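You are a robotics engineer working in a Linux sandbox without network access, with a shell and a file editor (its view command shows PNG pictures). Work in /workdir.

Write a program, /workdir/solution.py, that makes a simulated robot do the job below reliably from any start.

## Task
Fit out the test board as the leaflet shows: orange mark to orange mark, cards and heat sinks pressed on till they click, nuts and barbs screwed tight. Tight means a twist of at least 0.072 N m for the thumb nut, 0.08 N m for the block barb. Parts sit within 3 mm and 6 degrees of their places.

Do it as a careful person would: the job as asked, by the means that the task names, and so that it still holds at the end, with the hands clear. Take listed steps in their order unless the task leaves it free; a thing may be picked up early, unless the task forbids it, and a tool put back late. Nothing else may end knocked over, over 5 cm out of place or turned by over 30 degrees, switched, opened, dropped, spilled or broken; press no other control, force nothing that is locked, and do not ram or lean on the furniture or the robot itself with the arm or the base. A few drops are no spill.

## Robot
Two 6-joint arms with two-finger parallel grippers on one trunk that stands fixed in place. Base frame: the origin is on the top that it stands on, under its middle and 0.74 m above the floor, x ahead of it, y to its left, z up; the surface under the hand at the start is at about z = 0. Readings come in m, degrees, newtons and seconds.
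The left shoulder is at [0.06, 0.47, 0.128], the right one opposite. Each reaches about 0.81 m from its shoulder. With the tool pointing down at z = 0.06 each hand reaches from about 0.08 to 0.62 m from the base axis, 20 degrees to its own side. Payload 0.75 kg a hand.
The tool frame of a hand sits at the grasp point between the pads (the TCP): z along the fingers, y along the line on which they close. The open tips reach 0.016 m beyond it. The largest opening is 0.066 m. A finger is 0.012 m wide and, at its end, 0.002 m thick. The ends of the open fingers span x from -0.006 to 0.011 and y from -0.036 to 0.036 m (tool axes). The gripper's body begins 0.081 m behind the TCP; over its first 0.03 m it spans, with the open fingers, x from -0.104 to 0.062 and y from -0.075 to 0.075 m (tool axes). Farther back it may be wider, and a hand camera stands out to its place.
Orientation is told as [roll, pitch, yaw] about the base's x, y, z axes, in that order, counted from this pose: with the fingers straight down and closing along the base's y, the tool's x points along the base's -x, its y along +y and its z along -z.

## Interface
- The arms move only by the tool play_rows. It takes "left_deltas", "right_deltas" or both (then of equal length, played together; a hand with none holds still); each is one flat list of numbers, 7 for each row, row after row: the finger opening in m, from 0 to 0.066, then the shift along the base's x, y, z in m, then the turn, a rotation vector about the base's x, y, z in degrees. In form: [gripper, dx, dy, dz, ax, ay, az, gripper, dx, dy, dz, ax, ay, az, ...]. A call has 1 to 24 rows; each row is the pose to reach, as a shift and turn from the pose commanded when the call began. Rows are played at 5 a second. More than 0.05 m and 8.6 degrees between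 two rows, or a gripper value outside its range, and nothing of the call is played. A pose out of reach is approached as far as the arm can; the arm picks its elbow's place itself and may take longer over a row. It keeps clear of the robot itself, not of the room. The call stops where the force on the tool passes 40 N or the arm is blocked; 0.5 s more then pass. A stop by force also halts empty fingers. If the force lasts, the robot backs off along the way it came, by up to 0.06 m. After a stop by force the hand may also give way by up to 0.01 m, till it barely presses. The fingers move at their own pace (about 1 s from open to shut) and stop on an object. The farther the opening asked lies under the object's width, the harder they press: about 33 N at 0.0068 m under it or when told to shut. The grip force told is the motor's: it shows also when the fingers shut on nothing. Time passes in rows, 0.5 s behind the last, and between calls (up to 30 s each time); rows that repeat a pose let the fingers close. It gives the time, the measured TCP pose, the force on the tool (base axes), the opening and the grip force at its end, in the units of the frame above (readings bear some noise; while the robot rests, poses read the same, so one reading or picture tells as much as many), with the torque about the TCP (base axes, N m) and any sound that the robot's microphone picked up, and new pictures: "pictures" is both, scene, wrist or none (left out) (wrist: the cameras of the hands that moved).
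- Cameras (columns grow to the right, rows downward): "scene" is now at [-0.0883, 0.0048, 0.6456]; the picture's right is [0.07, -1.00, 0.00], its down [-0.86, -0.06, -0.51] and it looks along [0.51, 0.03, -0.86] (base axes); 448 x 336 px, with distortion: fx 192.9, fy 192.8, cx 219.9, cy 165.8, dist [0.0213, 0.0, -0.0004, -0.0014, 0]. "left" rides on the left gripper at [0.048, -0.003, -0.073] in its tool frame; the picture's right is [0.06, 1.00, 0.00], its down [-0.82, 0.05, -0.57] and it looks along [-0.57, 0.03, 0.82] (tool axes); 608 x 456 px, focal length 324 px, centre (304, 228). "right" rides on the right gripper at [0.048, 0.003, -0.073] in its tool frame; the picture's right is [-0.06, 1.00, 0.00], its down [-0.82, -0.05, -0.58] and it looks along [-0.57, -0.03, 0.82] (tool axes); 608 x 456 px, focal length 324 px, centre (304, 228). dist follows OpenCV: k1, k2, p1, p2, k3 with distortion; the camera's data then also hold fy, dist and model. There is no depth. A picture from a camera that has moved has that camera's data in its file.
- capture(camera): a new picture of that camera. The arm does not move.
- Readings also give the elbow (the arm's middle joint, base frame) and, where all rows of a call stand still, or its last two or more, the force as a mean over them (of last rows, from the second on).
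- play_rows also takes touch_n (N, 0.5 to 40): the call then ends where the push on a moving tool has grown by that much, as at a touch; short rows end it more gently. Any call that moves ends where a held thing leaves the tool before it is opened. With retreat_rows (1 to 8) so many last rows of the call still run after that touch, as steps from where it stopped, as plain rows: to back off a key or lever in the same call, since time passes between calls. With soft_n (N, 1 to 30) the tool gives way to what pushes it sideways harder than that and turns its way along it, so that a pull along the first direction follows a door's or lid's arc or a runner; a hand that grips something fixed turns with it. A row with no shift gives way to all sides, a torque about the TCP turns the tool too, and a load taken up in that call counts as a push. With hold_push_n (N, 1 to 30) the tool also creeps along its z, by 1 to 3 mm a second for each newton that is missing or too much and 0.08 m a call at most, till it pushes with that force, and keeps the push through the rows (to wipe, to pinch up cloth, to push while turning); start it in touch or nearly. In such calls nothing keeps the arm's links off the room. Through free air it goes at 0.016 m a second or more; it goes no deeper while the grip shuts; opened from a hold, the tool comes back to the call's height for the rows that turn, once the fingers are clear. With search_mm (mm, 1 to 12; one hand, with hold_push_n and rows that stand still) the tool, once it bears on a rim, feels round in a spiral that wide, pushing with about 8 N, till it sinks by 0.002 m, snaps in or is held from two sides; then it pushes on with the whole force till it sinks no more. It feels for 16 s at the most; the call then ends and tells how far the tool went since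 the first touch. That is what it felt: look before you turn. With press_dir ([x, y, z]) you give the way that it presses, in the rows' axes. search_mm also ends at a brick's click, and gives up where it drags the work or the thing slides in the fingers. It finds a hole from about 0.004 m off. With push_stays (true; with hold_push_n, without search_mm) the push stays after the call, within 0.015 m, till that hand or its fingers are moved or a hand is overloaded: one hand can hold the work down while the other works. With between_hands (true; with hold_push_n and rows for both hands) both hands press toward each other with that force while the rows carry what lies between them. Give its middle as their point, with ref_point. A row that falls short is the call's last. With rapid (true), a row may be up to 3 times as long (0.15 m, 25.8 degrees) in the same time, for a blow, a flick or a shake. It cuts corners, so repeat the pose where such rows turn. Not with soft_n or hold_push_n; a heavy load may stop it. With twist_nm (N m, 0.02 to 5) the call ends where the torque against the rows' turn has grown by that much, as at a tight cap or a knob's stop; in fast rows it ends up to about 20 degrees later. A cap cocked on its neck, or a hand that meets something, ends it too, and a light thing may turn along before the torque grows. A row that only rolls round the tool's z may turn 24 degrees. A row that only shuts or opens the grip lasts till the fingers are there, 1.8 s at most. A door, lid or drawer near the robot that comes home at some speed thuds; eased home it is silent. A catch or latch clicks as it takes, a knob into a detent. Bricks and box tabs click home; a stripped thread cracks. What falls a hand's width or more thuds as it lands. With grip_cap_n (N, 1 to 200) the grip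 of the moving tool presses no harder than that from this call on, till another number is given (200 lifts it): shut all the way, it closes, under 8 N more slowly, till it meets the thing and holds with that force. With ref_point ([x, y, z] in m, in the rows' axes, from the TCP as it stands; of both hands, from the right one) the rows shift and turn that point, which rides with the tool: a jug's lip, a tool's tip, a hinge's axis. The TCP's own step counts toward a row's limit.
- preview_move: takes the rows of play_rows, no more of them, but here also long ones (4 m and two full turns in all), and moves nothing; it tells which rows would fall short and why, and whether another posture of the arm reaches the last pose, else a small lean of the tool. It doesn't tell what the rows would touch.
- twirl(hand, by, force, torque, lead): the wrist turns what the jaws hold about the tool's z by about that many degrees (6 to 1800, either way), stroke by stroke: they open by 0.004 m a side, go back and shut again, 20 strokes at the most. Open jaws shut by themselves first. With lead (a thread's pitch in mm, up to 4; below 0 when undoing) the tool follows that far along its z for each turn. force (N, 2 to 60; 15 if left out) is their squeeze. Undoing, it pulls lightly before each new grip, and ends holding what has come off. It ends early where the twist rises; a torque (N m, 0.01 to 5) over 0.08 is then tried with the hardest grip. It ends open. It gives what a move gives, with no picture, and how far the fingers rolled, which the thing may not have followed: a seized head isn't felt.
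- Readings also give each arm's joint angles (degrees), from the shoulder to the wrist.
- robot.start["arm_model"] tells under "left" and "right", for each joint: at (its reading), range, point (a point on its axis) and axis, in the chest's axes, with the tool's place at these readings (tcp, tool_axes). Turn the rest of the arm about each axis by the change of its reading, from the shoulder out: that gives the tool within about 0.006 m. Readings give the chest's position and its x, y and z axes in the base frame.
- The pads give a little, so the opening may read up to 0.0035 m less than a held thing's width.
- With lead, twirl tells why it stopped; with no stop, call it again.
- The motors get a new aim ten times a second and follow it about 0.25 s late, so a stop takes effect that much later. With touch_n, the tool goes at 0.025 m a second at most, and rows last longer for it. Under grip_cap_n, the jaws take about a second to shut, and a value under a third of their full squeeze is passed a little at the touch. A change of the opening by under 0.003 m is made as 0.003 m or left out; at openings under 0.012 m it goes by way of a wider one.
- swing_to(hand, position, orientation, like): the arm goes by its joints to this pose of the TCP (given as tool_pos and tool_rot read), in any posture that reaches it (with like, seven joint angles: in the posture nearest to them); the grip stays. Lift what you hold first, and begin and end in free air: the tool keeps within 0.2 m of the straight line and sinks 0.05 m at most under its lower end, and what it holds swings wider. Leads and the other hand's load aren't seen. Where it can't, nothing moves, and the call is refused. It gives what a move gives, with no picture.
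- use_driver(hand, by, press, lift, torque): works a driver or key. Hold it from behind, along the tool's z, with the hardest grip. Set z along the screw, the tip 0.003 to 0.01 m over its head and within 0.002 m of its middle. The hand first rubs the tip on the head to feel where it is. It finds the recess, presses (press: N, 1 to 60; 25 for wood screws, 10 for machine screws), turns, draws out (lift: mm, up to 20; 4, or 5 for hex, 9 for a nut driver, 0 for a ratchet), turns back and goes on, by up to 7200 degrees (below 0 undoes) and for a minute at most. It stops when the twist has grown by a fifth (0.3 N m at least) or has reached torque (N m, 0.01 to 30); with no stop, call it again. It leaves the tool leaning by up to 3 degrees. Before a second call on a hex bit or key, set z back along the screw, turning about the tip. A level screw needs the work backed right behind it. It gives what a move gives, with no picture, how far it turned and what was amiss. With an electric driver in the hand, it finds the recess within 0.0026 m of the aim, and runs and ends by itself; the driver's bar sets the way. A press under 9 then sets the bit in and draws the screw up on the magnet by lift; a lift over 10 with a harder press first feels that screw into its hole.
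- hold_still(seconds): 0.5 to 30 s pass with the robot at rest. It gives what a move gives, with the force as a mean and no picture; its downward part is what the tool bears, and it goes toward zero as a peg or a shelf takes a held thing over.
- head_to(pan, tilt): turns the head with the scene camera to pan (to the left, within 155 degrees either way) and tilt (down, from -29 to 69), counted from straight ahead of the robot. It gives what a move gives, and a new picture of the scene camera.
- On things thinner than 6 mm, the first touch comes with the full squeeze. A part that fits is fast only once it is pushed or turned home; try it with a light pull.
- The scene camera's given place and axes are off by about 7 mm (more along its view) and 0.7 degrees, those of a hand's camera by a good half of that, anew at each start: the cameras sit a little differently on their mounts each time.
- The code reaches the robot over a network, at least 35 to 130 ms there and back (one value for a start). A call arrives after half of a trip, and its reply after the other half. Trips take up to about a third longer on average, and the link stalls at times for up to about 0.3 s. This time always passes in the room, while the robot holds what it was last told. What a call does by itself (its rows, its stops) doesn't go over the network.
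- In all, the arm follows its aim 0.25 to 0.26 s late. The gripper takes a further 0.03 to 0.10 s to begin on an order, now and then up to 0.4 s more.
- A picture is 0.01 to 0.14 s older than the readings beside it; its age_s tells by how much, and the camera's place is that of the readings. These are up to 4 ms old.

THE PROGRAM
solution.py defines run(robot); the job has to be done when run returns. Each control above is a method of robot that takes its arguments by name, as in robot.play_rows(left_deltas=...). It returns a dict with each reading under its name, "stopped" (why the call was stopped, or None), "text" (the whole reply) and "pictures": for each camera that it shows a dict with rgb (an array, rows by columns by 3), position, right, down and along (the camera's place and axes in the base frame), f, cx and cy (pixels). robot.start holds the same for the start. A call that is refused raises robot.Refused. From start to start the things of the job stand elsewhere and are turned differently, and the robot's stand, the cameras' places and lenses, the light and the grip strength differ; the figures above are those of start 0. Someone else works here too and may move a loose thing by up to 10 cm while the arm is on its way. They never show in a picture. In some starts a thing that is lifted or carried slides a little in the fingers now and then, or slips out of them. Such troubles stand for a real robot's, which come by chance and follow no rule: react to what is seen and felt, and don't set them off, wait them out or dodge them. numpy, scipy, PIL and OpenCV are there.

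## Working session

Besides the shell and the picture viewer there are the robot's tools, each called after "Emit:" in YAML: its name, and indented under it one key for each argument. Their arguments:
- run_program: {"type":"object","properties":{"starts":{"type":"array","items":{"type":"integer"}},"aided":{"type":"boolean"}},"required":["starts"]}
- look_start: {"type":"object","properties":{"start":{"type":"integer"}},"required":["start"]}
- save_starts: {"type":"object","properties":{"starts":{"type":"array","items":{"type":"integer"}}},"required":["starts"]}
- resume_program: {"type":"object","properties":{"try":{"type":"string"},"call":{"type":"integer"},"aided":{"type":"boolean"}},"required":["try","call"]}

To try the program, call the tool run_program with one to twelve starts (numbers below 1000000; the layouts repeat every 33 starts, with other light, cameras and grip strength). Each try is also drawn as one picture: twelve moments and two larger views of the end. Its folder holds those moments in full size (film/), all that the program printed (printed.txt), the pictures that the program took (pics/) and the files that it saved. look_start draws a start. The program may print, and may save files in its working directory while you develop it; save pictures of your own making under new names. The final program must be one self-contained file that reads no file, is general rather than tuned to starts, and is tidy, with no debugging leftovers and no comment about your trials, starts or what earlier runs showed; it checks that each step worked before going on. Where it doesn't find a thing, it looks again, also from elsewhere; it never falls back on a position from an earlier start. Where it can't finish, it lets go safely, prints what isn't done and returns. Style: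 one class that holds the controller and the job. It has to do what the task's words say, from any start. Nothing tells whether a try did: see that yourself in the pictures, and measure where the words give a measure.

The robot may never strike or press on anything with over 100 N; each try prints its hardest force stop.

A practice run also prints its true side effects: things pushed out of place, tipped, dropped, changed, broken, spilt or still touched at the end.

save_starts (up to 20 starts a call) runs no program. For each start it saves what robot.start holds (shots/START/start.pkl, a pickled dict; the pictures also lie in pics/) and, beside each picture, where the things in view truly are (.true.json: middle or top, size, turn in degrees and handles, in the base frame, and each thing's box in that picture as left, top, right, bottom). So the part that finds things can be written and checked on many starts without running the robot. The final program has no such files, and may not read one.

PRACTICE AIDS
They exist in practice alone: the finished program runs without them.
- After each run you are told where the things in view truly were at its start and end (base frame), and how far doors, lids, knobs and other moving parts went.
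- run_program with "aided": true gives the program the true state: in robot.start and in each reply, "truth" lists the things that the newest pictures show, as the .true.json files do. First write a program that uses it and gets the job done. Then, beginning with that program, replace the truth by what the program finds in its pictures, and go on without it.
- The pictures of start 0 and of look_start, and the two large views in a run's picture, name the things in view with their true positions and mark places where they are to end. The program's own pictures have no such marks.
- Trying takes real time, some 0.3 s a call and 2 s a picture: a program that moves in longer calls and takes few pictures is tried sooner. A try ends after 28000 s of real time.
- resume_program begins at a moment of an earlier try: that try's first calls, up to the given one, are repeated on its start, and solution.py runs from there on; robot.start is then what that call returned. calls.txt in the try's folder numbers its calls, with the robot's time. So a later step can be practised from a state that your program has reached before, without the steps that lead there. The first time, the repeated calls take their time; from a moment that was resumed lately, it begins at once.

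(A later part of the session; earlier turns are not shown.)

```bash
cd /workdir; cat src/70_find.py src/35_fit.py
```

```text
    # -------------------------------------------------------------------------- finding the parts

    def find_leaflet(self, views):
        def score(poses, fine):
            return likeness(LEAFLET, poses, views, fine)[0]

        seeds = grid(np.arange(300, 345, 5), np.arange(-80, 105, 5), np.radians([-4, -2, 0, 2, 4]))
        poses = frame(seeds * (1, 1, 0)) @ about(Z, seeds[:, 2])
        poses, values = climb(score, poses[np.argsort(-score(poses, 0))[:8]], (3, 3, 0, 0, 0, DEG), self.random)
        if values[0] > 0.2:
            self.leaflet = poses[0]

    def ground(self, ignored=None):
        """The height map of what a part can lie on."""
        heights = np.zeros(MAP_SHAPE, np.int16)
        for model, T in self.furniture() + self.resting(ignored):
            heap(heights, model, T)
        return heights

    def candidates(self, kind, views, poses, count, known=(), sharp=False):
        """The best fits to the pictures that grow out of the poses and the known ones, best first."""
        def score(poses, fine):
            edges, tints = likeness(kind.model, poses, views, fine or sharp)
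            return edges + 0.5 * tints + 0.25 * at_home(kind, poses)

        poses = poses[poses[:, 2, 3] < 70]
        poses = np.vstack([distinct(kind, poses, score(poses, 0), count), np.reshape(known, (-1, 4, 4))])
        if not len(poses):
            return []
        sway = min(8 / kind.radius, 0.25)
        poses = climb(score, poses, (2.5, 2.5, 1.5, sway / 2, sway / 2, sway), self.random, 4)[0]
        poses = np.vstack([poses[:count], poses[0] @ kind.twins])
        poses, values = climb(score, poses, (1.5, 1.5, 1.5, sway / 2, sway / 2, sway / 2), self.random, 5)
        poses = right_way_up(kind, poses)
        return [Record(kind=kind, pose=pose, score=value, seat=None, failures=0) for pose, value in zip(poses, values)]

    def noted(self, kind, ignored=None):
        return sum(part.kind is kind and part is not ignored for part in self.parts)

    def missing(self, kind):
        return max(len(kind.seats) - self.noted(kind), 0)

    def loose_parts(self):
        return [part for part in self.parts if part.seat is None]

    def unexplained(self, views, bare_board=True, ignored=None):
        """Copies of the views with all that is known masked. bare_board: nothing loose is expected on the board."""
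        fixtures, others = self.furniture()[:2], self.furniture()[2:]
        bodies = self.resting(ignored) + [(PCB, UPRIGHT)] * bare_board
        return [masked(masked(view, others, rim=8), bodies, fixtures) for view in views]

    def is_new(self, part, blanks):
        """Whether a candidate is neither a known part nor one of the blanks, which have proved to be none."""
        taken = [T[:3, 3] for _, T in self.resting()] + [place for kind, place in blanks if kind is part.kind]
        return not (touching(carry(part.pose, part.kind.outline), -1.5, self.resting()).any()
                    or (length(np.reshape(taken, (-1, 3)) - part.pose[:3, 3]) < 11).any())

    def identify(self, views, region, bare_board):
        """Adds the missing parts that the pictures show in the region. Gives the candidates that need a closer look."""
        ground, views, doubtful = self.ground(), self.unexplained(views, bare_board), []
        for kind in filter(self.missing, LARGE_KINDS):
            poses = dropped(kind, poses_on_edges(kind, views, region), ground, True)
            for part in self.candidates(kind, views, poses, 8 + len(kind.homes), kind.homes):
                if part.score > 0.4 and self.missing(kind) and self.is_new(part, self.blanks):
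                    if part.score < 0.68:
                        doubtful.append(part)
                        break
                    self.parts.append(part)
                    views = [masked(view, [(kind.model, part.pose)]) for view in views]
        if doubtful or not any(map(self.missing, SMALL_KINDS)):
            return doubtful
        views, found = [masked(view, [(RACK, UPRIGHT)] * bare_board) for view in views], []
        for place, strength in list(zip(*knots_in(views, region)))[:10 + 2 * sum(map(self.missing, SMALL_KINDS))]:
            near = [view for view in views if unhidden(view, np.r_[place, 10][None], ())[0]]
            rivals = [part for kind in SMALL_KINDS for part in self.candidates(
                kind, near, dropped(kind, poses_around(kind, place, 0.75 * kind.radius), ground), 3)[:1]]
            if len(rivals) > 1:
                second, best = sorted(rivals, key=lambda part: part.score)[-2:]
                sure = best.score > max(0.68, second.score + 0.06) and strength > 0.68
                found.append((best.score + strength + 0.3 * bool(self.missing(best.kind)), sure, best))
        for _, sure, part in sorted(found, key=lambda entry: -entry[0]):
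            if self.is_new(part, self.blanks):
                (self.parts if sure and self.missing(part.kind) else doubtful).append(part)
        return doubtful[:2 * sum(map(self.missing, SMALL_KINDS))]

    def look_closely(self, part, arms, near=None):
        """Two pictures of a part from near by and from different sides, by the first of the arms that gets them."""
        spot, views, heights = part.pose[:3, 3], [], self.heights(part)[0]
        for arm in arms:
            q = self.camera_at(arm, spot, 0.6, np.array([125, 175]) + part.kind.radius, 900, 150)
            q = q[within_range(arm, q, 2 * DEG) & self.is_free(arm, q, 3, 66, alone=True)]
            rays = (true_tool(arm, q) @ mount_frame(arm))[:, :3, 3] - spot
            line = spot + rays * np.linspace(0.08, 0.9, 30)[:, None, None]
            costs = (np.abs(q - (arm.q if near is None else near)).max(1) + 2 * (1 - unit(rays)[:, 2]) + length(rays) / 100
                     + 0.5 * np.minimum((line[..., 2] < height_at(heights, line)).sum(0), 6))
            for _ in range(min(len(q), 5)):
                best = np.argmin(costs)
                views += filter(None, [self.visit(arm, q[best])])
                if len(views) > 1:
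                    return views
                costs += 8 * np.maximum(0.6 - length(unit(rays) - unit(rays[best])), 0)
        return views

    def nearest_arms(self, place):
        return sorted(self.free_arms(), key=lambda arm: length(arm.shoulder[:2, 3] - place[:2]))

    def bodies_near(self, kind, pose, ignored=None):
        return [(model, T) for model, T in self.resting(ignored)
                if length(T[:3, 3] - pose[:3, 3]) < 60 + kind.radius + length(model.corners).max()]

    def sights_of(self, part, views):
        """The part in each picture, with all that may hide it."""
        bodies = self.bodies_near(part.kind, part.pose, part) + self.furniture()[:2]
        return [(part.kind.model, view, view.blockers + bodies) for view in views]

    def best_fit(self, part, kind, views, rest):
        """The exact pose at which a part of that kind, near the part's noted place, best suits close pictures."""
        place, ground = part.pose[:2, 3], self.ground(part)
        sights, fits = [(kind.model, *sight[1:]) for sight in self.sights_of(part, views)], []
        flat, loose = doubt_of((2, 2, 0.5), (0.15, 0.15, 8)), doubt_of(2, 200 / kind.radius)

        def attempt(start, doubt, reaches=(6, 3, 2, 2)):
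            seen, _, share = fit_edges(sights, start, doubt, reaches=reaches)
            edges, tints = likeness(kind.model, seen[None], rest, 1)
            pose, home = dropped(kind, seen[None], ground)[0], at_home(kind, seen[None])[0]
            adrift = abs(np.clip(pose[2, 3] - seen[2, 3], -6, 20)) * (not home)
            value = share + 0.5 * edges[0] + 0.25 * (tints[0] + home) + 0.04 * (doubt is flat) - 0.03 * max(adrift - 2, 0)
            if kind is SPRING:
                value += 0.4 * likeness(COILS, seen[None], rest, 1)[0][0] - 0.02
            fits.append(Record(kind=kind, seen=seen, pose=pose if doubt is flat and adrift < 2 else seen, share=share,
                               doubt=doubt, value=value))

        def both_ways(pose):
            free, straight = levelled(kind, pose)
            attempt(dropped(kind, straight[None], ground)[0], flat)
            under = height_at(ground, carry(free, grid(*np.linspace(-1.1, 1.1, 25) * kind.half[:, None])))
            if np.ptp(under) > 2 and not at_home(kind, free[None])[0]:
                attempt(free, loose)

        def best():
            return max(fits, key=lambda fit: fit.value, default=Record(kind=kind, seen=part.pose, value=0, share=0))

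        poses = poses_on_edges(kind, rest, place + [[-24], [24]], 6000) if kind.folds else poses_around(kind, place, 18)
        homes = kind.homes[length(kind.homes[:, :2, 3] - place) < 15]
        poses = dropped(kind, poses, ground, kind.folds > 0)
        found = self.candidates(kind, rest, poses, 8, [part.pose, *homes], not kind.folds)
        for option in found:
            if option.score > found[0].score - 0.15:
                both_ways(option.pose)
        if not kind.folds:
            edges, tints = likeness(kind.model, poses, rest, 2)
            for pose in distinct(kind, poses, edges + 0.25 * tints, 8, 8):
                both_ways(pose)
        for steps in ((2.5, 5, 9), (1.5, 2.7, 4)) * bool(fits):
            doubt, start = best().doubt, best().seen
            start = dropped(kind, start[None], ground)[0] if doubt is flat else start
            for way in start[:3, np.argsort(np.abs(start[2, :3]))[:2]].T:
                for step in (*steps, *np.negative(steps)):
                    attempt(frame(step * way) @ start, doubt, (3, 2, 2))
        return best()

    def locate(self, part, views):
        """Notes a part's exact pose, and for a small one its kind, from close pictures. Tells whether it is there."""
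        rest = self.unexplained(views, False, part)
        fits = [self.best_fit(part, kind, views, rest) for kind in rivals_of(part.kind)]
        best = max(fits, key=lambda fit: fit.value + 0.1 * (self.noted(fit.kind, part) < len(fit.kind.seats)))
        part.fits = fits  # dev
        trusted = not part.failures and any(part is known for known in self.parts)
        bar = 0.7 + 0.15 * at_home(best.kind, best.seen[None])[0] - max(0.13 * (best.kind is BARB), 0.07 * trusted)
        if best.share < 0.17 or best.value < bar:
            return False
        part.pose, part.seen = right_way_up(best.kind, np.array([best.pose, best.seen]))
        part.kind, part.share = best.kind, best.share
        return True

    def examine(self, part, arms, near=None):
        """Takes new pictures of a part and locates it in them. Tells whether it is still there."""
        return self.locate(part, self.look_closely(part, arms, near))

    def take_stock(self, views, region, bare_board):
        """Looks over the region, and closer where in doubt, till no part is missing or no candidate is left."""
        for attempt in range(6):
            self.furnish(75 if self.missing(LARGE_KINDS[0]) else 32)
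            if attempt == 0:
                self.survey(views, region, 2)
            if self.leaflet is None:
                self.find_leaflet(views)
            doubtful = self.identify(views, region, bare_board)
            self.furnish(75 if self.missing(LARGE_KINDS[0]) else 32)
            for part in doubtful:
                place, rivals = part.pose[:3, 3], rivals_of(part.kind)
                if any(map(self.missing, rivals)) and self.is_new(part, self.blanks):
                    real = self.examine(part, self.nearest_arms(place)) and self.is_new(part, [])
                    self.note('doubtful', part, real)
                    self.parts += [part] * real
                    self.blanks += [(kind, place) for kind in rivals if not real]
            if not (doubtful and any(map(self.missing, KINDS))):
                break
        self.furnish()

    def search(self, kind):
        """Looks for a missing part: around the place where one has just been missed, then all over the table.

        Where too many of one kind are noted, one of them has been mistaken, so they are looked for anew as well."""
        self.parts = [part for part in self.parts if part.seat is not None or self.noted(part.kind) <= len(part.kind.seats)]
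        places, self.missed_at = [self.missed_at] * (self.missed_at is not None), None
        stages = [(np.clip(place[:2] + [[-135], [135]], *TABLE), False) for place in places] + [(TABLE, True), (TABLE, False)]
        for stages_left, (region, bare_board) in enumerate(stages, 1 - len(stages)):
            self.blanks *= bool(stages_left)
            for arm in self.arms:
                self.park(arm)
            self.take_stock([], region, bare_board)
            if not self.missing(kind):
                return


# ------------------------------------------------------------------------------------ fitting models to pictures

def tone_of(view):
    """The picture, slightly smoothed. Also notes its grain."""
    if not hasattr(view, 'tone'):
        view.tone = cv2.GaussianBlur(view.rgb, (0, 0), 0.7)
        steps = np.diff(view.tone[:160:2, ::4].astype(float), axis=0)
        view.grain = float(np.mean(np.sort(length(steps), None)[:steps.size // 5])) / 2 + 0.1
    return view.tone


def edge_strength(view, slope, brightness):
    """From 0 to 1: how sure a slope of the tone is an edge, in shade as in light."""
    slope = np.maximum(slope - 0.7 * view.grain, 0)
    return slope / (slope + 1.5 * view.grain + 0.015 * (brightness + 25))


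def unhidden(view, points, blockers):
    pixels, depth = project(view, points)
    clear = (depth > 20) & ((pixels > 3) & (pixels < np.array(view.rgb.shape[1::-1]) - 4)).all(1)
    for model, T in blockers:
        back = invert(T)
        clear[clear] = ~hidden_by(model, (back @ view.pose)[:3, 3], carry(back, points[clear]))
    return clear


def edges_in_view(model, T, view, blockers=()):
    """The model's visible edge points: places, pixels, normals in the picture, and lengths in pixels."""
    edges = model.edges
    sight = unit((invert(T) @ view.pose)[:3, 3] - edges[:, :3])
    left, right = (sight * edges[:, 6:9]).sum(1), (sight * edges[:, 9:12]).sum(1)
    edges = edges[np.where(edges[:, 12] > 0, left * right < 0, np.maximum(left, right) > 0.12)]
    edges = edges[unhidden(view, carry(T, edges[:, :3]), [(model, T), *blockers])]
    points = carry(T, edges[:, :3])
    pixels = project(view, points)[0]
    along = project(view, points + (edges[:, 3:6] * edges[:, 13:]) @ T[:3, :3].T)[0] - pixels
    return points, pixels, unit(along)[:, ::-1] * (1, -1), length(along)


def edge_profiles(view, pixels, normals, reach):
    """The edges that cross each point's normal within reach: offsets and strengths from 0 to 1."""
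    offsets = np.arange(-reach - 2, reach + 3, dtype=float)
    spots = (pixels[:, None, None] + offsets[:, None, None] * normals[:, None, None]
             + np.array([-1.0, 0, 1])[:, None] * (normals[:, ::-1] * (1, -1))[:, None, None]).astype(np.float32)
    tone = cv2.remap(tone_of(view), spots.reshape(len(pixels), -1, 2), None, cv2.INTER_LINEAR,
                     borderMode=cv2.BORDER_REPLICATE).reshape(len(pixels), -1, 3, 3).astype(np.float32)
    across = length((tone[:, 2:] - tone[:, :-2]).mean(2)) / 2
    sideways = length(tone[:, 1:-1, 2] - tone[:, 1:-1, 0])[:, 1:-1] / 2
    before, here, after = across[:, :-2], across[:, 1:-1], across[:, 2:]
    peak = (here > before) & (here >= after)
    fine = np.where(peak, (after - before) / np.maximum(4 * here - 2 * before - 2 * after, 1e-9), 0)
    return offsets[2:-2] + fine, peak * edge_strength(view, here - 0.8 * sideways, tone[:, 2:-2, 1, 1])


def fit_edges(sights, T, doubt, prior=None, reaches=(6, 3, 2, 2)):
    """Lays a model's edges on those in the pictures.

    sights: (model, view, blockers) for each picture; doubt: the covariance of the prior frame.
    Gives the frame, its covariance and the share of the edges that the pictures bear out."""
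    prior, stiffness = T if prior is None else prior, np.linalg.inv(doubt)
    normal, share = stiffness, 0.0
    for reach in reaches:
        rows = []
        for model, view, blockers in sights:
            points, pixels, normals, sizes = edges_in_view(model, T, view, blockers)
            if len(points):
                slopes = np.einsum('na,nai->ni', normals, pixel_slopes(view, points, T[:3, 3]))
                rows.append((slopes, sizes, *edge_profiles(view, pixels, normals, reach)))
        if not rows:
            return T, doubt, 0.0
        slopes, sizes, offsets, strengths = (np.concatenate(column) for column in zip(*rows))
        step, pull, each = np.zeros(6), gap(prior, T), np.arange(len(slopes))
        for width in np.geomspace(0.55 * reach, 0.6, 5):
            misses = offsets - (slopes @ step)[:, None]
            votes = strengths * np.exp(-0.5 * (misses / width) ** 2)
            best = votes.argmax(1)
            weight = votes[each, best] * strengths[each, best] * sizes / 8 / 0.4 ** 2
            normal = stiffness + slopes.T @ (weight[:, None] * slopes)
            step = np.linalg.solve(normal, stiffness @ pull + slopes.T @ (weight * offsets[each, best]))
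        T, share = nudged(T, step), sizes @ votes[each, best] / sizes.sum()
    return T, np.linalg.inv(normal), share


def mark_evidence(sights, T):
    """From -2 to 2: how much more orange the pictures are at a model's orange mark than at its other end."""
    evidence = 0
    for sign, pose in ((1, T), (-1, T @ HALF_TURN)):
        tints = []
        for model, view, blockers in sights:
            spots = model.skin[model.skin[:, 6] == COLOURS.index('orange')]
            points = carry(pose, spots[:, :3])
            points = points[(unit(view.pose[:3, 3] - points) * (spots[:, 3:6] @ pose[:3, :3].T)).sum(1) > 0.25]
            columns, rows = project(view, points[unhidden(view, points, [(model, pose), *blockers])])[0].round().astype(int).T
            red, green, _ = tone_of(view)[rows, columns].T + 6.0
            tints += list(np.clip((np.log(red / green) - 0.36) / 0.1, -1, 1))
        evidence += sign * sum(tints) / (len(tints) + 4)
    return evidence


def doubt_of(shift, degrees):
    """A covariance from the spreads along and about the three axes."""
    return np.diag(np.r_[np.broadcast_to(shift, 3), np.broadcast_to(degrees, 3) * DEG] ** 2)


def doubt_along(ray, depth, sideways, degrees):
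    """A covariance with one spread along a ray and another across it."""
    doubt = doubt_of(sideways, degrees)
    doubt[:3, :3] += (depth ** 2 - sideways ** 2) * np.outer(unit(ray), unit(ray))
    return doubt
```

```bash
cd /workdir; cat src/75_plan.py src/24_parts.py
```

```text
    # -------------------------------------------------------------------------- choosing grasps

    def reach_costs(self, arm, tools, widths, part, rise):
        """What it costs to have the hand at each of the tool frames around the part; infinite where it can't.

        The hand must also get to stand back from there, and to rise by that much. Frames cost more near the robot itself
        and the ends of the joints' ranges, with the elbow almost stretched, and where something has gone wrong."""
        shape, tools = tools.shape[:-2], tools.reshape(-1, 4, 4)
        widths, q = np.broadcast_to(widths, shape).ravel(), joints_for(arm, tools)
        rows = np.flatnonzero(within_range(arm, q) & (carry(tools, PALM.corners)[..., 2].min(1) > 5))
        ends = np.repeat(q[None], 3, 0)
        if len(rows):
            ends[1:, rows] = joints_for(arm, backed(tools[rows], STAND_OFF)), joints_for(arm, raised(tools[rows], rise))
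        rows, costs = rows[within_range(arm, ends[:, rows], 0.3 * DEG).all(0)], np.full(len(q), np.inf)
        for width in np.unique(widths[rows]):
            own = rows[widths[rows] == width]
            for end, play, cost in ((0, PLAY[0], np.inf), (1, PLAY[0], 0.6), (0, PLAY[1], 0.0)):
                own = own[self.is_free(arm, ends[end, own], 0, min(width + play, 66), part, alone=True)]
                costs[own] = cost
        costs[rows] += 0.3 * np.maximum(5 - off_own_body(arm, q[rows]), 0)
        slack = np.abs(ends[..., None, :] - JOINT_RANGE[arm.name]).min(2) / DEG
        costs += 0.4 * (np.maximum(1 - slack[0] / (15, 15, 15, 20, 15, 40), 0) ** 2).sum(1)
        costs += np.maximum(2.5 - slack.min((0, 2)), 0) + np.maximum(1.85 - q[:, 2] / (29 * DEG), 0) ** 2
        for mishap in self.mishaps:
            costs += 1.5 * (length(carry(tools, HAND_MARKS) - carry(mishap, HAND_MARKS)).mean(1) < 22)
        return costs.reshape(shape)

    def grasp_costs(self, part, poses, rise):
        """The costs of all grasps at each of the part's poses (arms x poses x grasps)."""
        kind = part.kind
        return kind.cost + np.array([self.reach_costs(arm, poses[:, None] @ kind.tool, kind.width, part, rise)
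                                     for arm in self.arms])

    def free_seats(self, kind):
        taken = [part.seat for part in self.parts if part.kind is kind]
        return [seat for seat in range(len(kind.seats)) if seat not in taken]

    def table_places(self, part, rests):
        """Poses in which the part can be put down on the bare table, half of them within reach of both arms."""
        kind, heights = part.kind, self.heights(part)[0]
        count = np.clip(15000 // len(kind.grasps), 80, 400)
        room = cv2.distanceTransform(np.uint8(heights <= heights.min()), cv2.DIST_L2, 3)
        spots = np.c_[self.random.uniform(*TABLE, (20000, 2)), np.zeros(20000)]
        spots = spots[room.take(cell_of(spots)) > kind.radius + 12]
        shared = np.max([length(spots - arm.shoulder[:3, 3]) for arm in self.arms], 0)
        spots = np.vstack([self.random.choice(spots[np.argsort(shared)[:960]], count), spots[length(spots) < 420][:count]])
        rests = rests[self.random.choice(len(rests), len(spots)) * (self.random.random(len(spots)) < 0.4)]
        rests = rests @ spins_of(kind)[self.random.integers(kind.folds or 1, size=len(spots))]
        return on_table(kind, frame(spots) @ about(Z, self.random.uniform(0, 2 * np.pi, len(spots))) @ rests)

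    def meeting_places(self, count):
        """Poses in the air between the arms at which one can hand a part to the other."""
        spots = carry(self.base, self.random.uniform((190, -70, 170), (400, 70, 330), (count, 3)))
        return frame(spots, Rotation.from_quat(self.random.normal(size=(count, 4))).as_matrix())

    def hands_agree(self, kind, first, width):
        """Which of a kind's grasps leave room for another hand that holds the part with the first."""
        bodies = hand_bodies(first, width + PLAY[1])
        points = np.array([hand_points(width + PLAY[1])[0] for width in kind.width])
        places = carry(kind.tool, points)
        return ~touching(places, 6 + 6 * (points[..., 2] < -40), bodies).any(1)

    def plan(self, part, thorough, aside=False):
        """What it costs to get the part fitted from each grasp of each arm, and from each stop on the way.

        thorough: with stops at all. aside: the part is to be put down on the table in any case."""
        kind = part.kind
        seats = (kind.seats[self.free_seats(kind), None] @ spins_of(kind)[:kind.folds or 1]).reshape(-1, 4, 4)
        final = np.where(kind.fits, self.grasp_costs(part, seats, kind.entry + 25).min(1), np.inf)
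        plan = Record(held=final, table=np.zeros((0, 4, 4)), air=np.zeros((0, 4, 4)))
        if not (thorough or aside):
            return plan
        plan.table = self.table_places(part, kind.rests)
        at_rest = self.grasp_costs(part, plan.table, LIFT)
        if kind.radius > 50:
            plan.air = self.meeting_places(900)
            in_air = self.grasp_costs(part, plan.air, 0)
            clash = np.where([self.hands_agree(kind, *grasp) for grasp in zip(kind.tool, kind.width)], 0, np.inf)
        for _ in range(3):
            plan.from_table = STOP_COST + (at_rest + plan.held[:, None]).min((0, 2))
            held = (at_rest + plan.from_table[:, None]).min(1)
            if len(plan.air):
                plan.from_air = STOP_COST + in_air + plan.held[:, None]
                onward = np.array([(plan.from_air[::-1] + row).min(2) for row in clash]).transpose(1, 2, 0)
                held = np.minimum(held, (in_air + onward).min(1))
            plan.held = np.minimum(final, held)
        if aside:
            plan.from_table, plan.air = np.minimum(plan.from_table, 20), plan.air[:0]
            plan.held = (at_rest + plan.from_table[:, None]).min(1)
        return plan

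    def choose_grasp(self, part, plan):
        """The best of the listed grasps of a resting part: its cost, the arm and the grasp."""
        costs = self.grasp_costs(part, part.pose[None], LIFT)[:, 0] + plan.held
        costs += self.random.uniform(0, 0.02, costs.shape)
        side, number = np.unravel_index(np.argmin(costs), costs.shape)
        return costs[side, number], self.arms[side], part.kind.grasps[number]

    def table_stops(self, arm, part, grip, width, plan):
        """The cost and the pose at which the hand best lets go of the part at one of the plan's places on the table.

        Where the hand would get too low, it sets the part down tilted or drops it a little."""
        righting = unit(np.cross((plan.table @ invert(grip))[:, :3, 2], -Z))
        best = np.inf, None
        for degrees, height, cost in ((0, 0, 0), (7, 0, 1.5), (0, 3, 2), (12, 2, 4), (20, 3, 9)):
            if cost + plan.from_table.min() < best[0]:
                poses = nudged(plan.table, np.c_[0 * righting, degrees * DEG * righting])
                poses = raised(on_table(part.kind, poses), height)
                costs = cost + np.minimum(plan.from_table, 20) + self.reach_costs(arm, poses @ invert(grip), width, part, LIFT)
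                best = min(best, (costs.min(), poses[np.argmin(costs)]), key=lambda stop: stop[0])
        return best

    def air_stops(self, arm, part, grip, width, plan):
        """What it costs to pass the part on, at each of the plan's places in the air and to each grasp."""
        if not len(plan.air):
            return np.full((1, 1), np.inf)
        costs = self.reach_costs(arm, plan.air @ invert(grip), width, part, 0)[:, None] + plan.from_air[int(arm is self.arms[0])]
        return np.where(self.hands_agree(part.kind, invert(grip), width), costs, np.inf)

    def improvise(self, part, plan):
        """Grasps for a part that the listed ones don't get at, each with its cost and its arm."""
        kind, found = part.kind, []
        numbers, tools, starts, skews = stray_grasps(kind, self.random, 60000)
        steep = np.flatnonzero(((part.pose @ starts)[:, 2, 2] < -0.3) & (skews < 45 * DEG))
        for arm in self.arms:
            rows = steep[within_range(arm, joints_for(arm, part.pose @ starts[steep]))][:3000]
            for rim in (-2.5, 2):
                ends = between_fingers(kind, tools[rows], rim)
                rows = rows[(np.abs(ends * [[-1], [1]] - kind.width[numbers[rows]] / 2) < 0.8).all(0)]
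            low, high = between_fingers(kind, starts[rows], 2)
            centred, spans = starts[rows] @ frame(np.outer(low + high, Y) / 2), 2 * np.ceil((high - low) / 2)
            costs = 4 + skews[rows] / (4 * DEG) + length(carry(invert(tools[rows]), kind.bulk[None])[:, 0, ::2] - (3, 10)) / 15
            costs += 2 * self.reach_costs(arm, part.pose @ centred, spans, part, LIFT) + np.where(spans > 61, np.inf, 0)
            for k in np.argsort(costs)[:min(np.isfinite(costs).sum(), 5)]:
                grasp = Record(tool=tools[rows[k]], start=centred[k], width=kind.width[numbers[rows[k]]], span=spans[k], fits=False)
                if not touching(carry(grasp.start, hand_points(grasp.span + 2)[0]), 0, [(kind.model, UPRIGHT)]).any():
                    hold = arm, part, invert(grasp.tool), grasp.width, plan
                    found.append((costs[k] + min(self.table_stops(*hold)[0], self.air_stops(*hold).min(), 25), arm, grasp))
        return found

    def best_grasp(self, part, aside):
        """The cost, the arm and the grasp by which a resting part is best taken, and the plan for what follows."""
        for thorough in (False, True):
            plan = self.plan(part, thorough, aside)
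            best = self.choose_grasp(part, plan)
            if best[0] < STOP_COST or aside:
                break
        for bar in (6, 12, 20, 30):
            if len(plan.table) and best[0] > plan.from_table.min() + bar:
                best = min([best, *self.improvise(part, plan)], key=lambda option: option[0])
        return *best, plan


# ------------------------------------------------------------------------------------ the parts

UPRIGHT, UPSIDE_DOWN, HALF_TURN = np.eye(4), about(Y, np.pi), about(Z, np.pi)
ON_SIDE, ON_OTHER_SIDE = about(Y, np.pi / 2), about(Y, -np.pi / 2)
LEANS = (30, 38, 45, 52, 60, 90)


def jaws(spot, across, width, depth, leans=(0,), inward=-Z, fits=0, cost=0.0, off=PAD_MIDDLE):
    """Grasps that close across a spot of a part, with the tips reaching that deep beyond it.

    The hand comes from inward, leaning about the closing line by each of the leans (degrees), to either side
    and with its camera on either side. A grasp that leans by no more than fits serves for fitting the part."""
    return [Record(tool=facing(about(unit(across), lean * DEG)[:3, :3] @ inward, flip * np.asarray(across), spot)
                   @ frame((-off, 0, depth - TIP)), width=width, fits=abs(lean) <= fits, cost=cost + abs(lean) / 90)
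            for lean in {sign * lean for lean in leans for sign in (1, -1)} for flip in (1, -1)]


def spun(grasps):
    """The grasps at each twelfth of a half turn about a round part's axis."""
    return [Record(**{**vars(grasp), 'tool': about(Z, k * np.pi / 12) @ grasp.tool})
            for grasp in grasps for k in range(12)]


def kind(name, pieces, grasps, seats, rests, way, entry, lodged=0.0, folds=2, leans=(), homes=(), squeeze=200,
         rounds=4, **traits):
    """A kind of part, described as it sits on the board with its foot at the origin; its frame lies at its middle.

    entry, lodged: how high over its seat it is at the first touch, and when it waits to be pressed or screwed home.
    folds: how often it looks alike in a turn about z (0: round). homes: its places in a rack.
    rounds: how many stretches of a spiral it may be led along to find its way in."""
    corners = np.vstack([piece.corners for piece in pieces])
    middle = frame((corners.min(0) + corners.max(0)) / 2)
    model = build(placed(invert(middle), pieces), float(np.clip(length(np.ptp(corners, axis=0)) / 40, 1, 3)))
    grasps = [grasp for grasp in grasps if not touching(
        carry(invert(middle) @ grasp.tool, hand_points(grasp.width + 2)[0]), -0.3, [(model, UPRIGHT)]).any()]
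    for grasp in grasps:
        grasp.tool = grasp.start = invert(middle) @ grasp.tool
        grasp.span = grasp.width
    columns = {key: np.array([getattr(grasp, key) for grasp in grasps]) for key in ('tool', 'width', 'fits', 'cost')}
    bulk = frame(model.skin[:, :3].mean(0))
    return Record(name=name, model=model, seats=frame(np.array(seats, float)) @ middle, rests=np.array(rests), way=way,
                  entry=entry, lodged=lodged, folds=folds, leans=leans, squeeze=squeeze, rounds=rounds, foot=-middle[:3, 3],
                  half=model.corners.max(0), radius=length(model.corners).max(), outline=outline_points(model, 9),
                  bulk=bulk[:3, 3], twins=bulk @ turn(np.pi * np.eye(3)) @ invert(bulk),
                  homes=(frame(np.reshape(homes, (-1, 1, 3))) @ about(Z, [0, np.pi])).reshape(-1, 4, 4),
                  grasps=grasps, **columns, **traits)


def heat_sink(name, width, long, height, fins, colour, seat):
    ears = [piece for y in (-1, 1) for piece in ring(11, 4.6, (0, 2.7), (0, y * (long / 2 + 5)), colour, 3)]
    pieces = [box(width, long, (0, 2.8), colour), *ears, *[
        box((x - 0.75, x + 0.75), long, (2, height), colour) for x in np.linspace(-1, 1, fins) * (width - 1.5) / 2]]
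    grasps = jaws((0, 0, height / 2), X, width, height / 2 - 3, (0, 15, 30), fits=30)
    grasps += jaws((0, 0, height / 2), X, width, 4, (45, 135, 180), fits=-1, cost=1)
    if long < 60:
        grasps += jaws((0, 0, height / 2 + 2), Y, long, 3.5, (0, *LEANS), fits=-1, cost=0.5)
    grasps += [grasp for x in (-1, 1) for grasp in jaws((0, 0, height / 2), Z, height, 4, (0, 30), x * X, -1, 2)]
    return kind(name, pieces, grasps, [seat], [UPRIGHT, ON_SIDE, UPSIDE_DOWN], 'press', 7, 1.7)


def processor():
    pieces = [box(45, 37.5, (0, 1.1), 'green'), box(38.5, 32.2, (0.5, 4.1), 'grey'),
              mark([(-18.5, 15.4, 4.1), (-5.8, 15.4, 4.1), (-18.5, 2.7, 4.1)], Z, 'orange')]
    grasps = [grasp for across, width in ((Y, 32.2), (X, 38.5)) for lean, depth in ((0, 2.1), (11, 1.4), (22, 0.5))
              for grasp in jaws((0, 0, 4.1), across, width, depth, (lean,), fits=lean, cost=lean / 10)]
    return kind('processor', pieces, grasps, [(0, 0, 17.8)], [UPRIGHT, UPSIDE_DOWN], 'lay', 2, folds=1, squeeze=20,
                rounds=2, leans=turn(14 * DEG * np.array([X, -X, Y, -Y])))


def water_block():
    pieces = [rounded_box(52.2, 70.4, (5, 20), 3, 'grey'), box(52, 70, (0, 5.1), 'orange'),
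              patch(42, 8, 20.9, colour='blue')]
    for y in (-22, 22):
        pieces += ring(20.7, 11.4, (19, 27.6), (0, y))[:2]
    for x, y in STUDS:
        pieces += ring(14, 5.1, (4.9, 7.5), (x, y), 'grey')
        pieces += placed(about(Z, np.arctan2(y, x)), [box((20, 54), 9.2, (4.9, 7.5), 'grey')])
    grasps = jaws((0, 0, 13), X, 52.2, 7, (0, 15, 30), fits=30) + jaws((0, 0, 10), X, 52.2, 4, (180,), cost=1)
    return kind('water block', pieces, grasps, [(0, 0, 21.9)], [UPRIGHT, UPSIDE_DOWN], 'lay', 26.8)


def round_grasps(width, height, level, depth, fits):
    """Along the axis, centred for twirling; aslant for standing the part up; crosswise or by its ends for carrying it."""
    by_ends = [grasp for x in (-1, 1) for grasp in jaws((0, 0, height / 2), Z, height, 3.5, (0, 25), x * X, -1, 2)]
    return by_ends + spun(jaws((0, 0, level), Y, width, depth, (0,), off=0)
                          + jaws((0, 0, level), Y, width, 3.5, (20, 90, 180), fits=fits, cost=0.5)
                          + jaws((0, 0, level), Y, width, min(width / 2 - 4.7, 3.5), (*LEANS[:-1], 135), cost=0.5))


def spring():
    pieces = [*ring(12, 5, (16.8, 18), colour='grey')[:2], *ring(12, 5, (0, 1.2), colour='grey')[::2],
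              drum(10.3, (0.5, 17.5), colour='grey')]
    return kind('mounting spring', pieces, round_grasps(12, 18, 9, 5, 20), [(x, y, 29.4) for x, y in STUDS],
                [UPRIGHT, ON_SIDE], 'lay', 24.2, folds=0)


def thumb_nut():
    pieces = [*ring(17.6, 4.8, (5, 16), colour='grey')[:2], *ring(11.6, 4.8, (0, 5.1), colour='grey')[::2]]
    return kind('thumb nut', pieces, round_grasps(17.6, 16, 10.5, 7.5, 0), [(x, y, 46.7) for x, y in STUDS],
                [UPRIGHT, ON_SIDE, UPSIDE_DOWN], 'screw', 7, 4.1, folds=0, pitch=0.7, torque=0.072)


def barb():
    pieces = [drum(12.4, (0, 5.5), colour='gold'), drum(19.6, (4.7, 15.9), colour='gold'),
              drum(11.5, (15, 20.8), colour='gold'), mark(circle(9.1, 29), Z), mark(circle(9.5, 0), -Z),
              *[solid(np.vstack([circle(13.3, low), circle(10.9, high)]), 'gold') for low, high in ((19.8, 24.2), (24, 29))]]
    return kind('block barb', pieces, round_grasps(19.6, 29, 10.2, 3.5, 0), [(0, y, 45.6) for y in (22, -22)],
                [UPRIGHT, ON_SIDE], 'screw', 3.9, 3.9, folds=0, rounds=0, pitch=1.3, torque=0.08)


def memory_stick():
    pieces = [box((-46, 63), 6.6, (7, 36), 'grey'), box((-63, -46.1), 6.8, (7, 36), 'orange'),
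              box(133.4, 1.3, (0, 31), 'dark'), *[patch((x - 0.8, x + 0.8), 6.6, 36) for x in np.linspace(-36, 53, 10)]]
    grasps = [grasp for x in (0, -20, 20) for grasp in jaws((x, 0, 28), Y, 6.8, 7, (0, 15, 30), fits=30, cost=abs(x) / 15)]
    grasps += [grasp for x in (-55, 55) for grasp in jaws((x, 0, 28), Y, 6.8, 6, (0, 25, 33, 39, 45, 52, 90), fits=-1, cost=0.5)]
    grasps += [grasp for x in (-40, 0, 40) for y in (-1, 1) for grasp in jaws((x, 0, 18), Z, 36, 2, (0,), y * Y, -1, 1.5)]
    return kind('memory stick', pieces, grasps, [(0, y, 16.8) for y in MEMORY_ROWS],
                [about(X, np.pi / 2), about(X, -np.pi / 2)], 'press', 13, 4.2, folds=1,
                homes=[(-8, y, 22) for y in RACK_ROWS])


def graphics_card():
    face = frame((0, 0, 39.3), np.array([Y, -Z, -X]).T)
    fans = [mark(circle(size, 15.7, (y, 0)), Z, colour) for y in (-34, 34) for size, colour in ((42, 'dark'), (14, None))]
    pieces = [box(1.6, 150, (13.9, 64), 'dark'), box(1.6, 85, (7.9, 14.4), 'dark'), box(1.6, 85, (0, 8), 'gold'),
              *placed(face, [rounded_box(141.6, 49.2, (0.7, 15.7), 2, 'red'), *fans])]
    grasps = [grasp for y in (0, -20, 20)
              for grasp in jaws((-7.45, y, 54), X, 16.5, 9, (0, 15, 30), fits=30, cost=abs(y) / 15)]
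    grasps += [grasp for y in (-55, 55) for grasp in jaws((-7.45, y, 50), X, 16.5, 9, (0, 45, 90), fits=-1, cost=1)]
    grasps += [grasp for y in (-1, 1) for x in (-1, 1) for aslant in (-0.15, 0, 0.3, 0.6)
               for grasp in jaws((-7.45, 56 * y, 39), Z, 50, 5, (0,), unit((x, -aslant * y, 0)), -1, 1 + abs(aslant))]
    return kind('graphics card', pieces, grasps, [(134, 10, 16)], [ON_OTHER_SIDE, ON_SIDE], 'press', 13.7, 3, folds=1,
                homes=[(125, 260, 36)], leans=about(Y, np.radians([-60, -30, 0, 30, 60, -120, 120])))


# In the leaflet's order.
KINDS = [processor(), heat_sink('long heat sink', 22, 70, 13, 7, 'grey', (92, 45, 16.5)),
         heat_sink('square heat sink', 32, 32, 15, 9, 'gold', (92, -48, 16.5)),
         heat_sink('narrow heat sink', 14, 48, 20, 4, 'blue', (-68, 0, 16.5)),
         water_block(), spring(), thumb_nut(), barb(), memory_stick(), graphics_card()]
SPRING, BARB = KINDS[5], KINDS[7]
COILS = build([drum(10, (-8, 8), colour='grey', seen=False), *[drum(10.6, (z, z + 1.2)) for z in np.arange(-6.6, 6, 2.4)]], 1)
SMALL_KINDS = [kind for kind in KINDS if not kind.folds]
LARGE_KINDS = [KINDS[k] for k in (9, 4, 8, 3, 2, 1, 0)]


def between_fingers(kind, tools, rim):
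    """From where to where the part extends along the closing line, within the fingers' outline grown by the rim."""
    points = np.float32(np.vstack([kind.model.edges[:, :3], kind.model.skin[::2, :3]]))
    extents = []
    for some in np.array_split(np.float32(invert(tools)), len(tools) // 200 + 1):
        x, y, z = np.moveaxis(carry(some, points), -1, 0)
        inside = (z < TIP + rim) & (np.abs(x - PAD_MIDDLE) < 5 + rim + 0.24 * (TIP - z))
        extents.append(np.c_[np.where(inside, y, 99).min(1), np.where(inside, y, -99).max(1)])
    return np.vstack(extents).T


def stray_grasps(kind, random, count):
    """Listed grasps, shifted and turned at random on the faces that they close on, and set askew to them.

    Gives the listed ones' numbers, the tool's frames when shut and before that, and the skews."""
    numbers, pads = random.integers(len(kind.grasps), size=count), frame((PAD_MIDDLE, 0, TIP - 4))
    shifts, skews = random.normal(size=(2, count, 3)) * (1, 0, 1) * random.random((2, count, 1))
    shut = kind.tool[numbers] @ pads @ frame(shifts * (2 + 0.2 * kind.radius)) @ about(Y, random.uniform(0, 7, count))
    return numbers, shut @ invert(pads), shut @ turn(skews * 24 * DEG) @ invert(pads), length(skews) * 24 * DEG


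def rivals_of(kind):
    """The kinds that may be taken for this one from afar."""
    return [kind] if kind.folds else SMALL_KINDS


def at_home(kind, poses):
    """At which of the poses the part stands in a groove of its rack."""
    return (length(poses[:, None, :3, 3] - kind.homes[:, :3, 3]) < 6).any(1) & (poses[:, 2, 2] > 0.985)


def proud_of(kind, pose, seat):
    """How far a part stands over its seat: a round one at its middle, any other at its highest corner."""
    rises = (carry(pose, kind.model.corners) - carry(seat, kind.model.corners))[:, 2]
    return rises.max() if kind.folds else rises.mean()


def on_table(kind, poses):
    return raised(poses, -carry(poses, kind.model.corners)[..., 2:].min(-2))


def right_way_up(kind, poses):
    """A spring is alike at both ends, so it is never noted as upside down."""
    return np.where((poses[..., 2:3, 2:3] < -0.5) & (kind is SPRING), poses @ UPSIDE_DOWN, poses)


def spins_of(kind):
    """The turns about its z axis that leave a part as it was."""
    count = kind.folds or 24
    return about(Z, np.arange(count) * 2 * np.pi / count)


def levelled(kind, pose):
    """The pose, with a round part's y axis level; and that set straight on its nearest rest."""
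    if not kind.folds:
        pose = facing(pose[:3, 2], np.cross(Z, pose[:3, 2]) + 0.3 * Y * (abs(pose[2, 2]) > 0.98), pose[:3, 3])
        pose = pose @ about(Z, np.pi * (pose[2, 0] > 0.5))
    ups = np.vstack([kind.rests[:, 2, :3], -kind.rests[:, 2, :3], Z]) @ pose[:3, :3].T
    up = ups[np.argmax(ups[:, 2])]
    return pose, nudged(pose, np.r_[0, 0, 0, unit(np.cross(up, Z)) * np.arccos(min(up[2], 1))])
```

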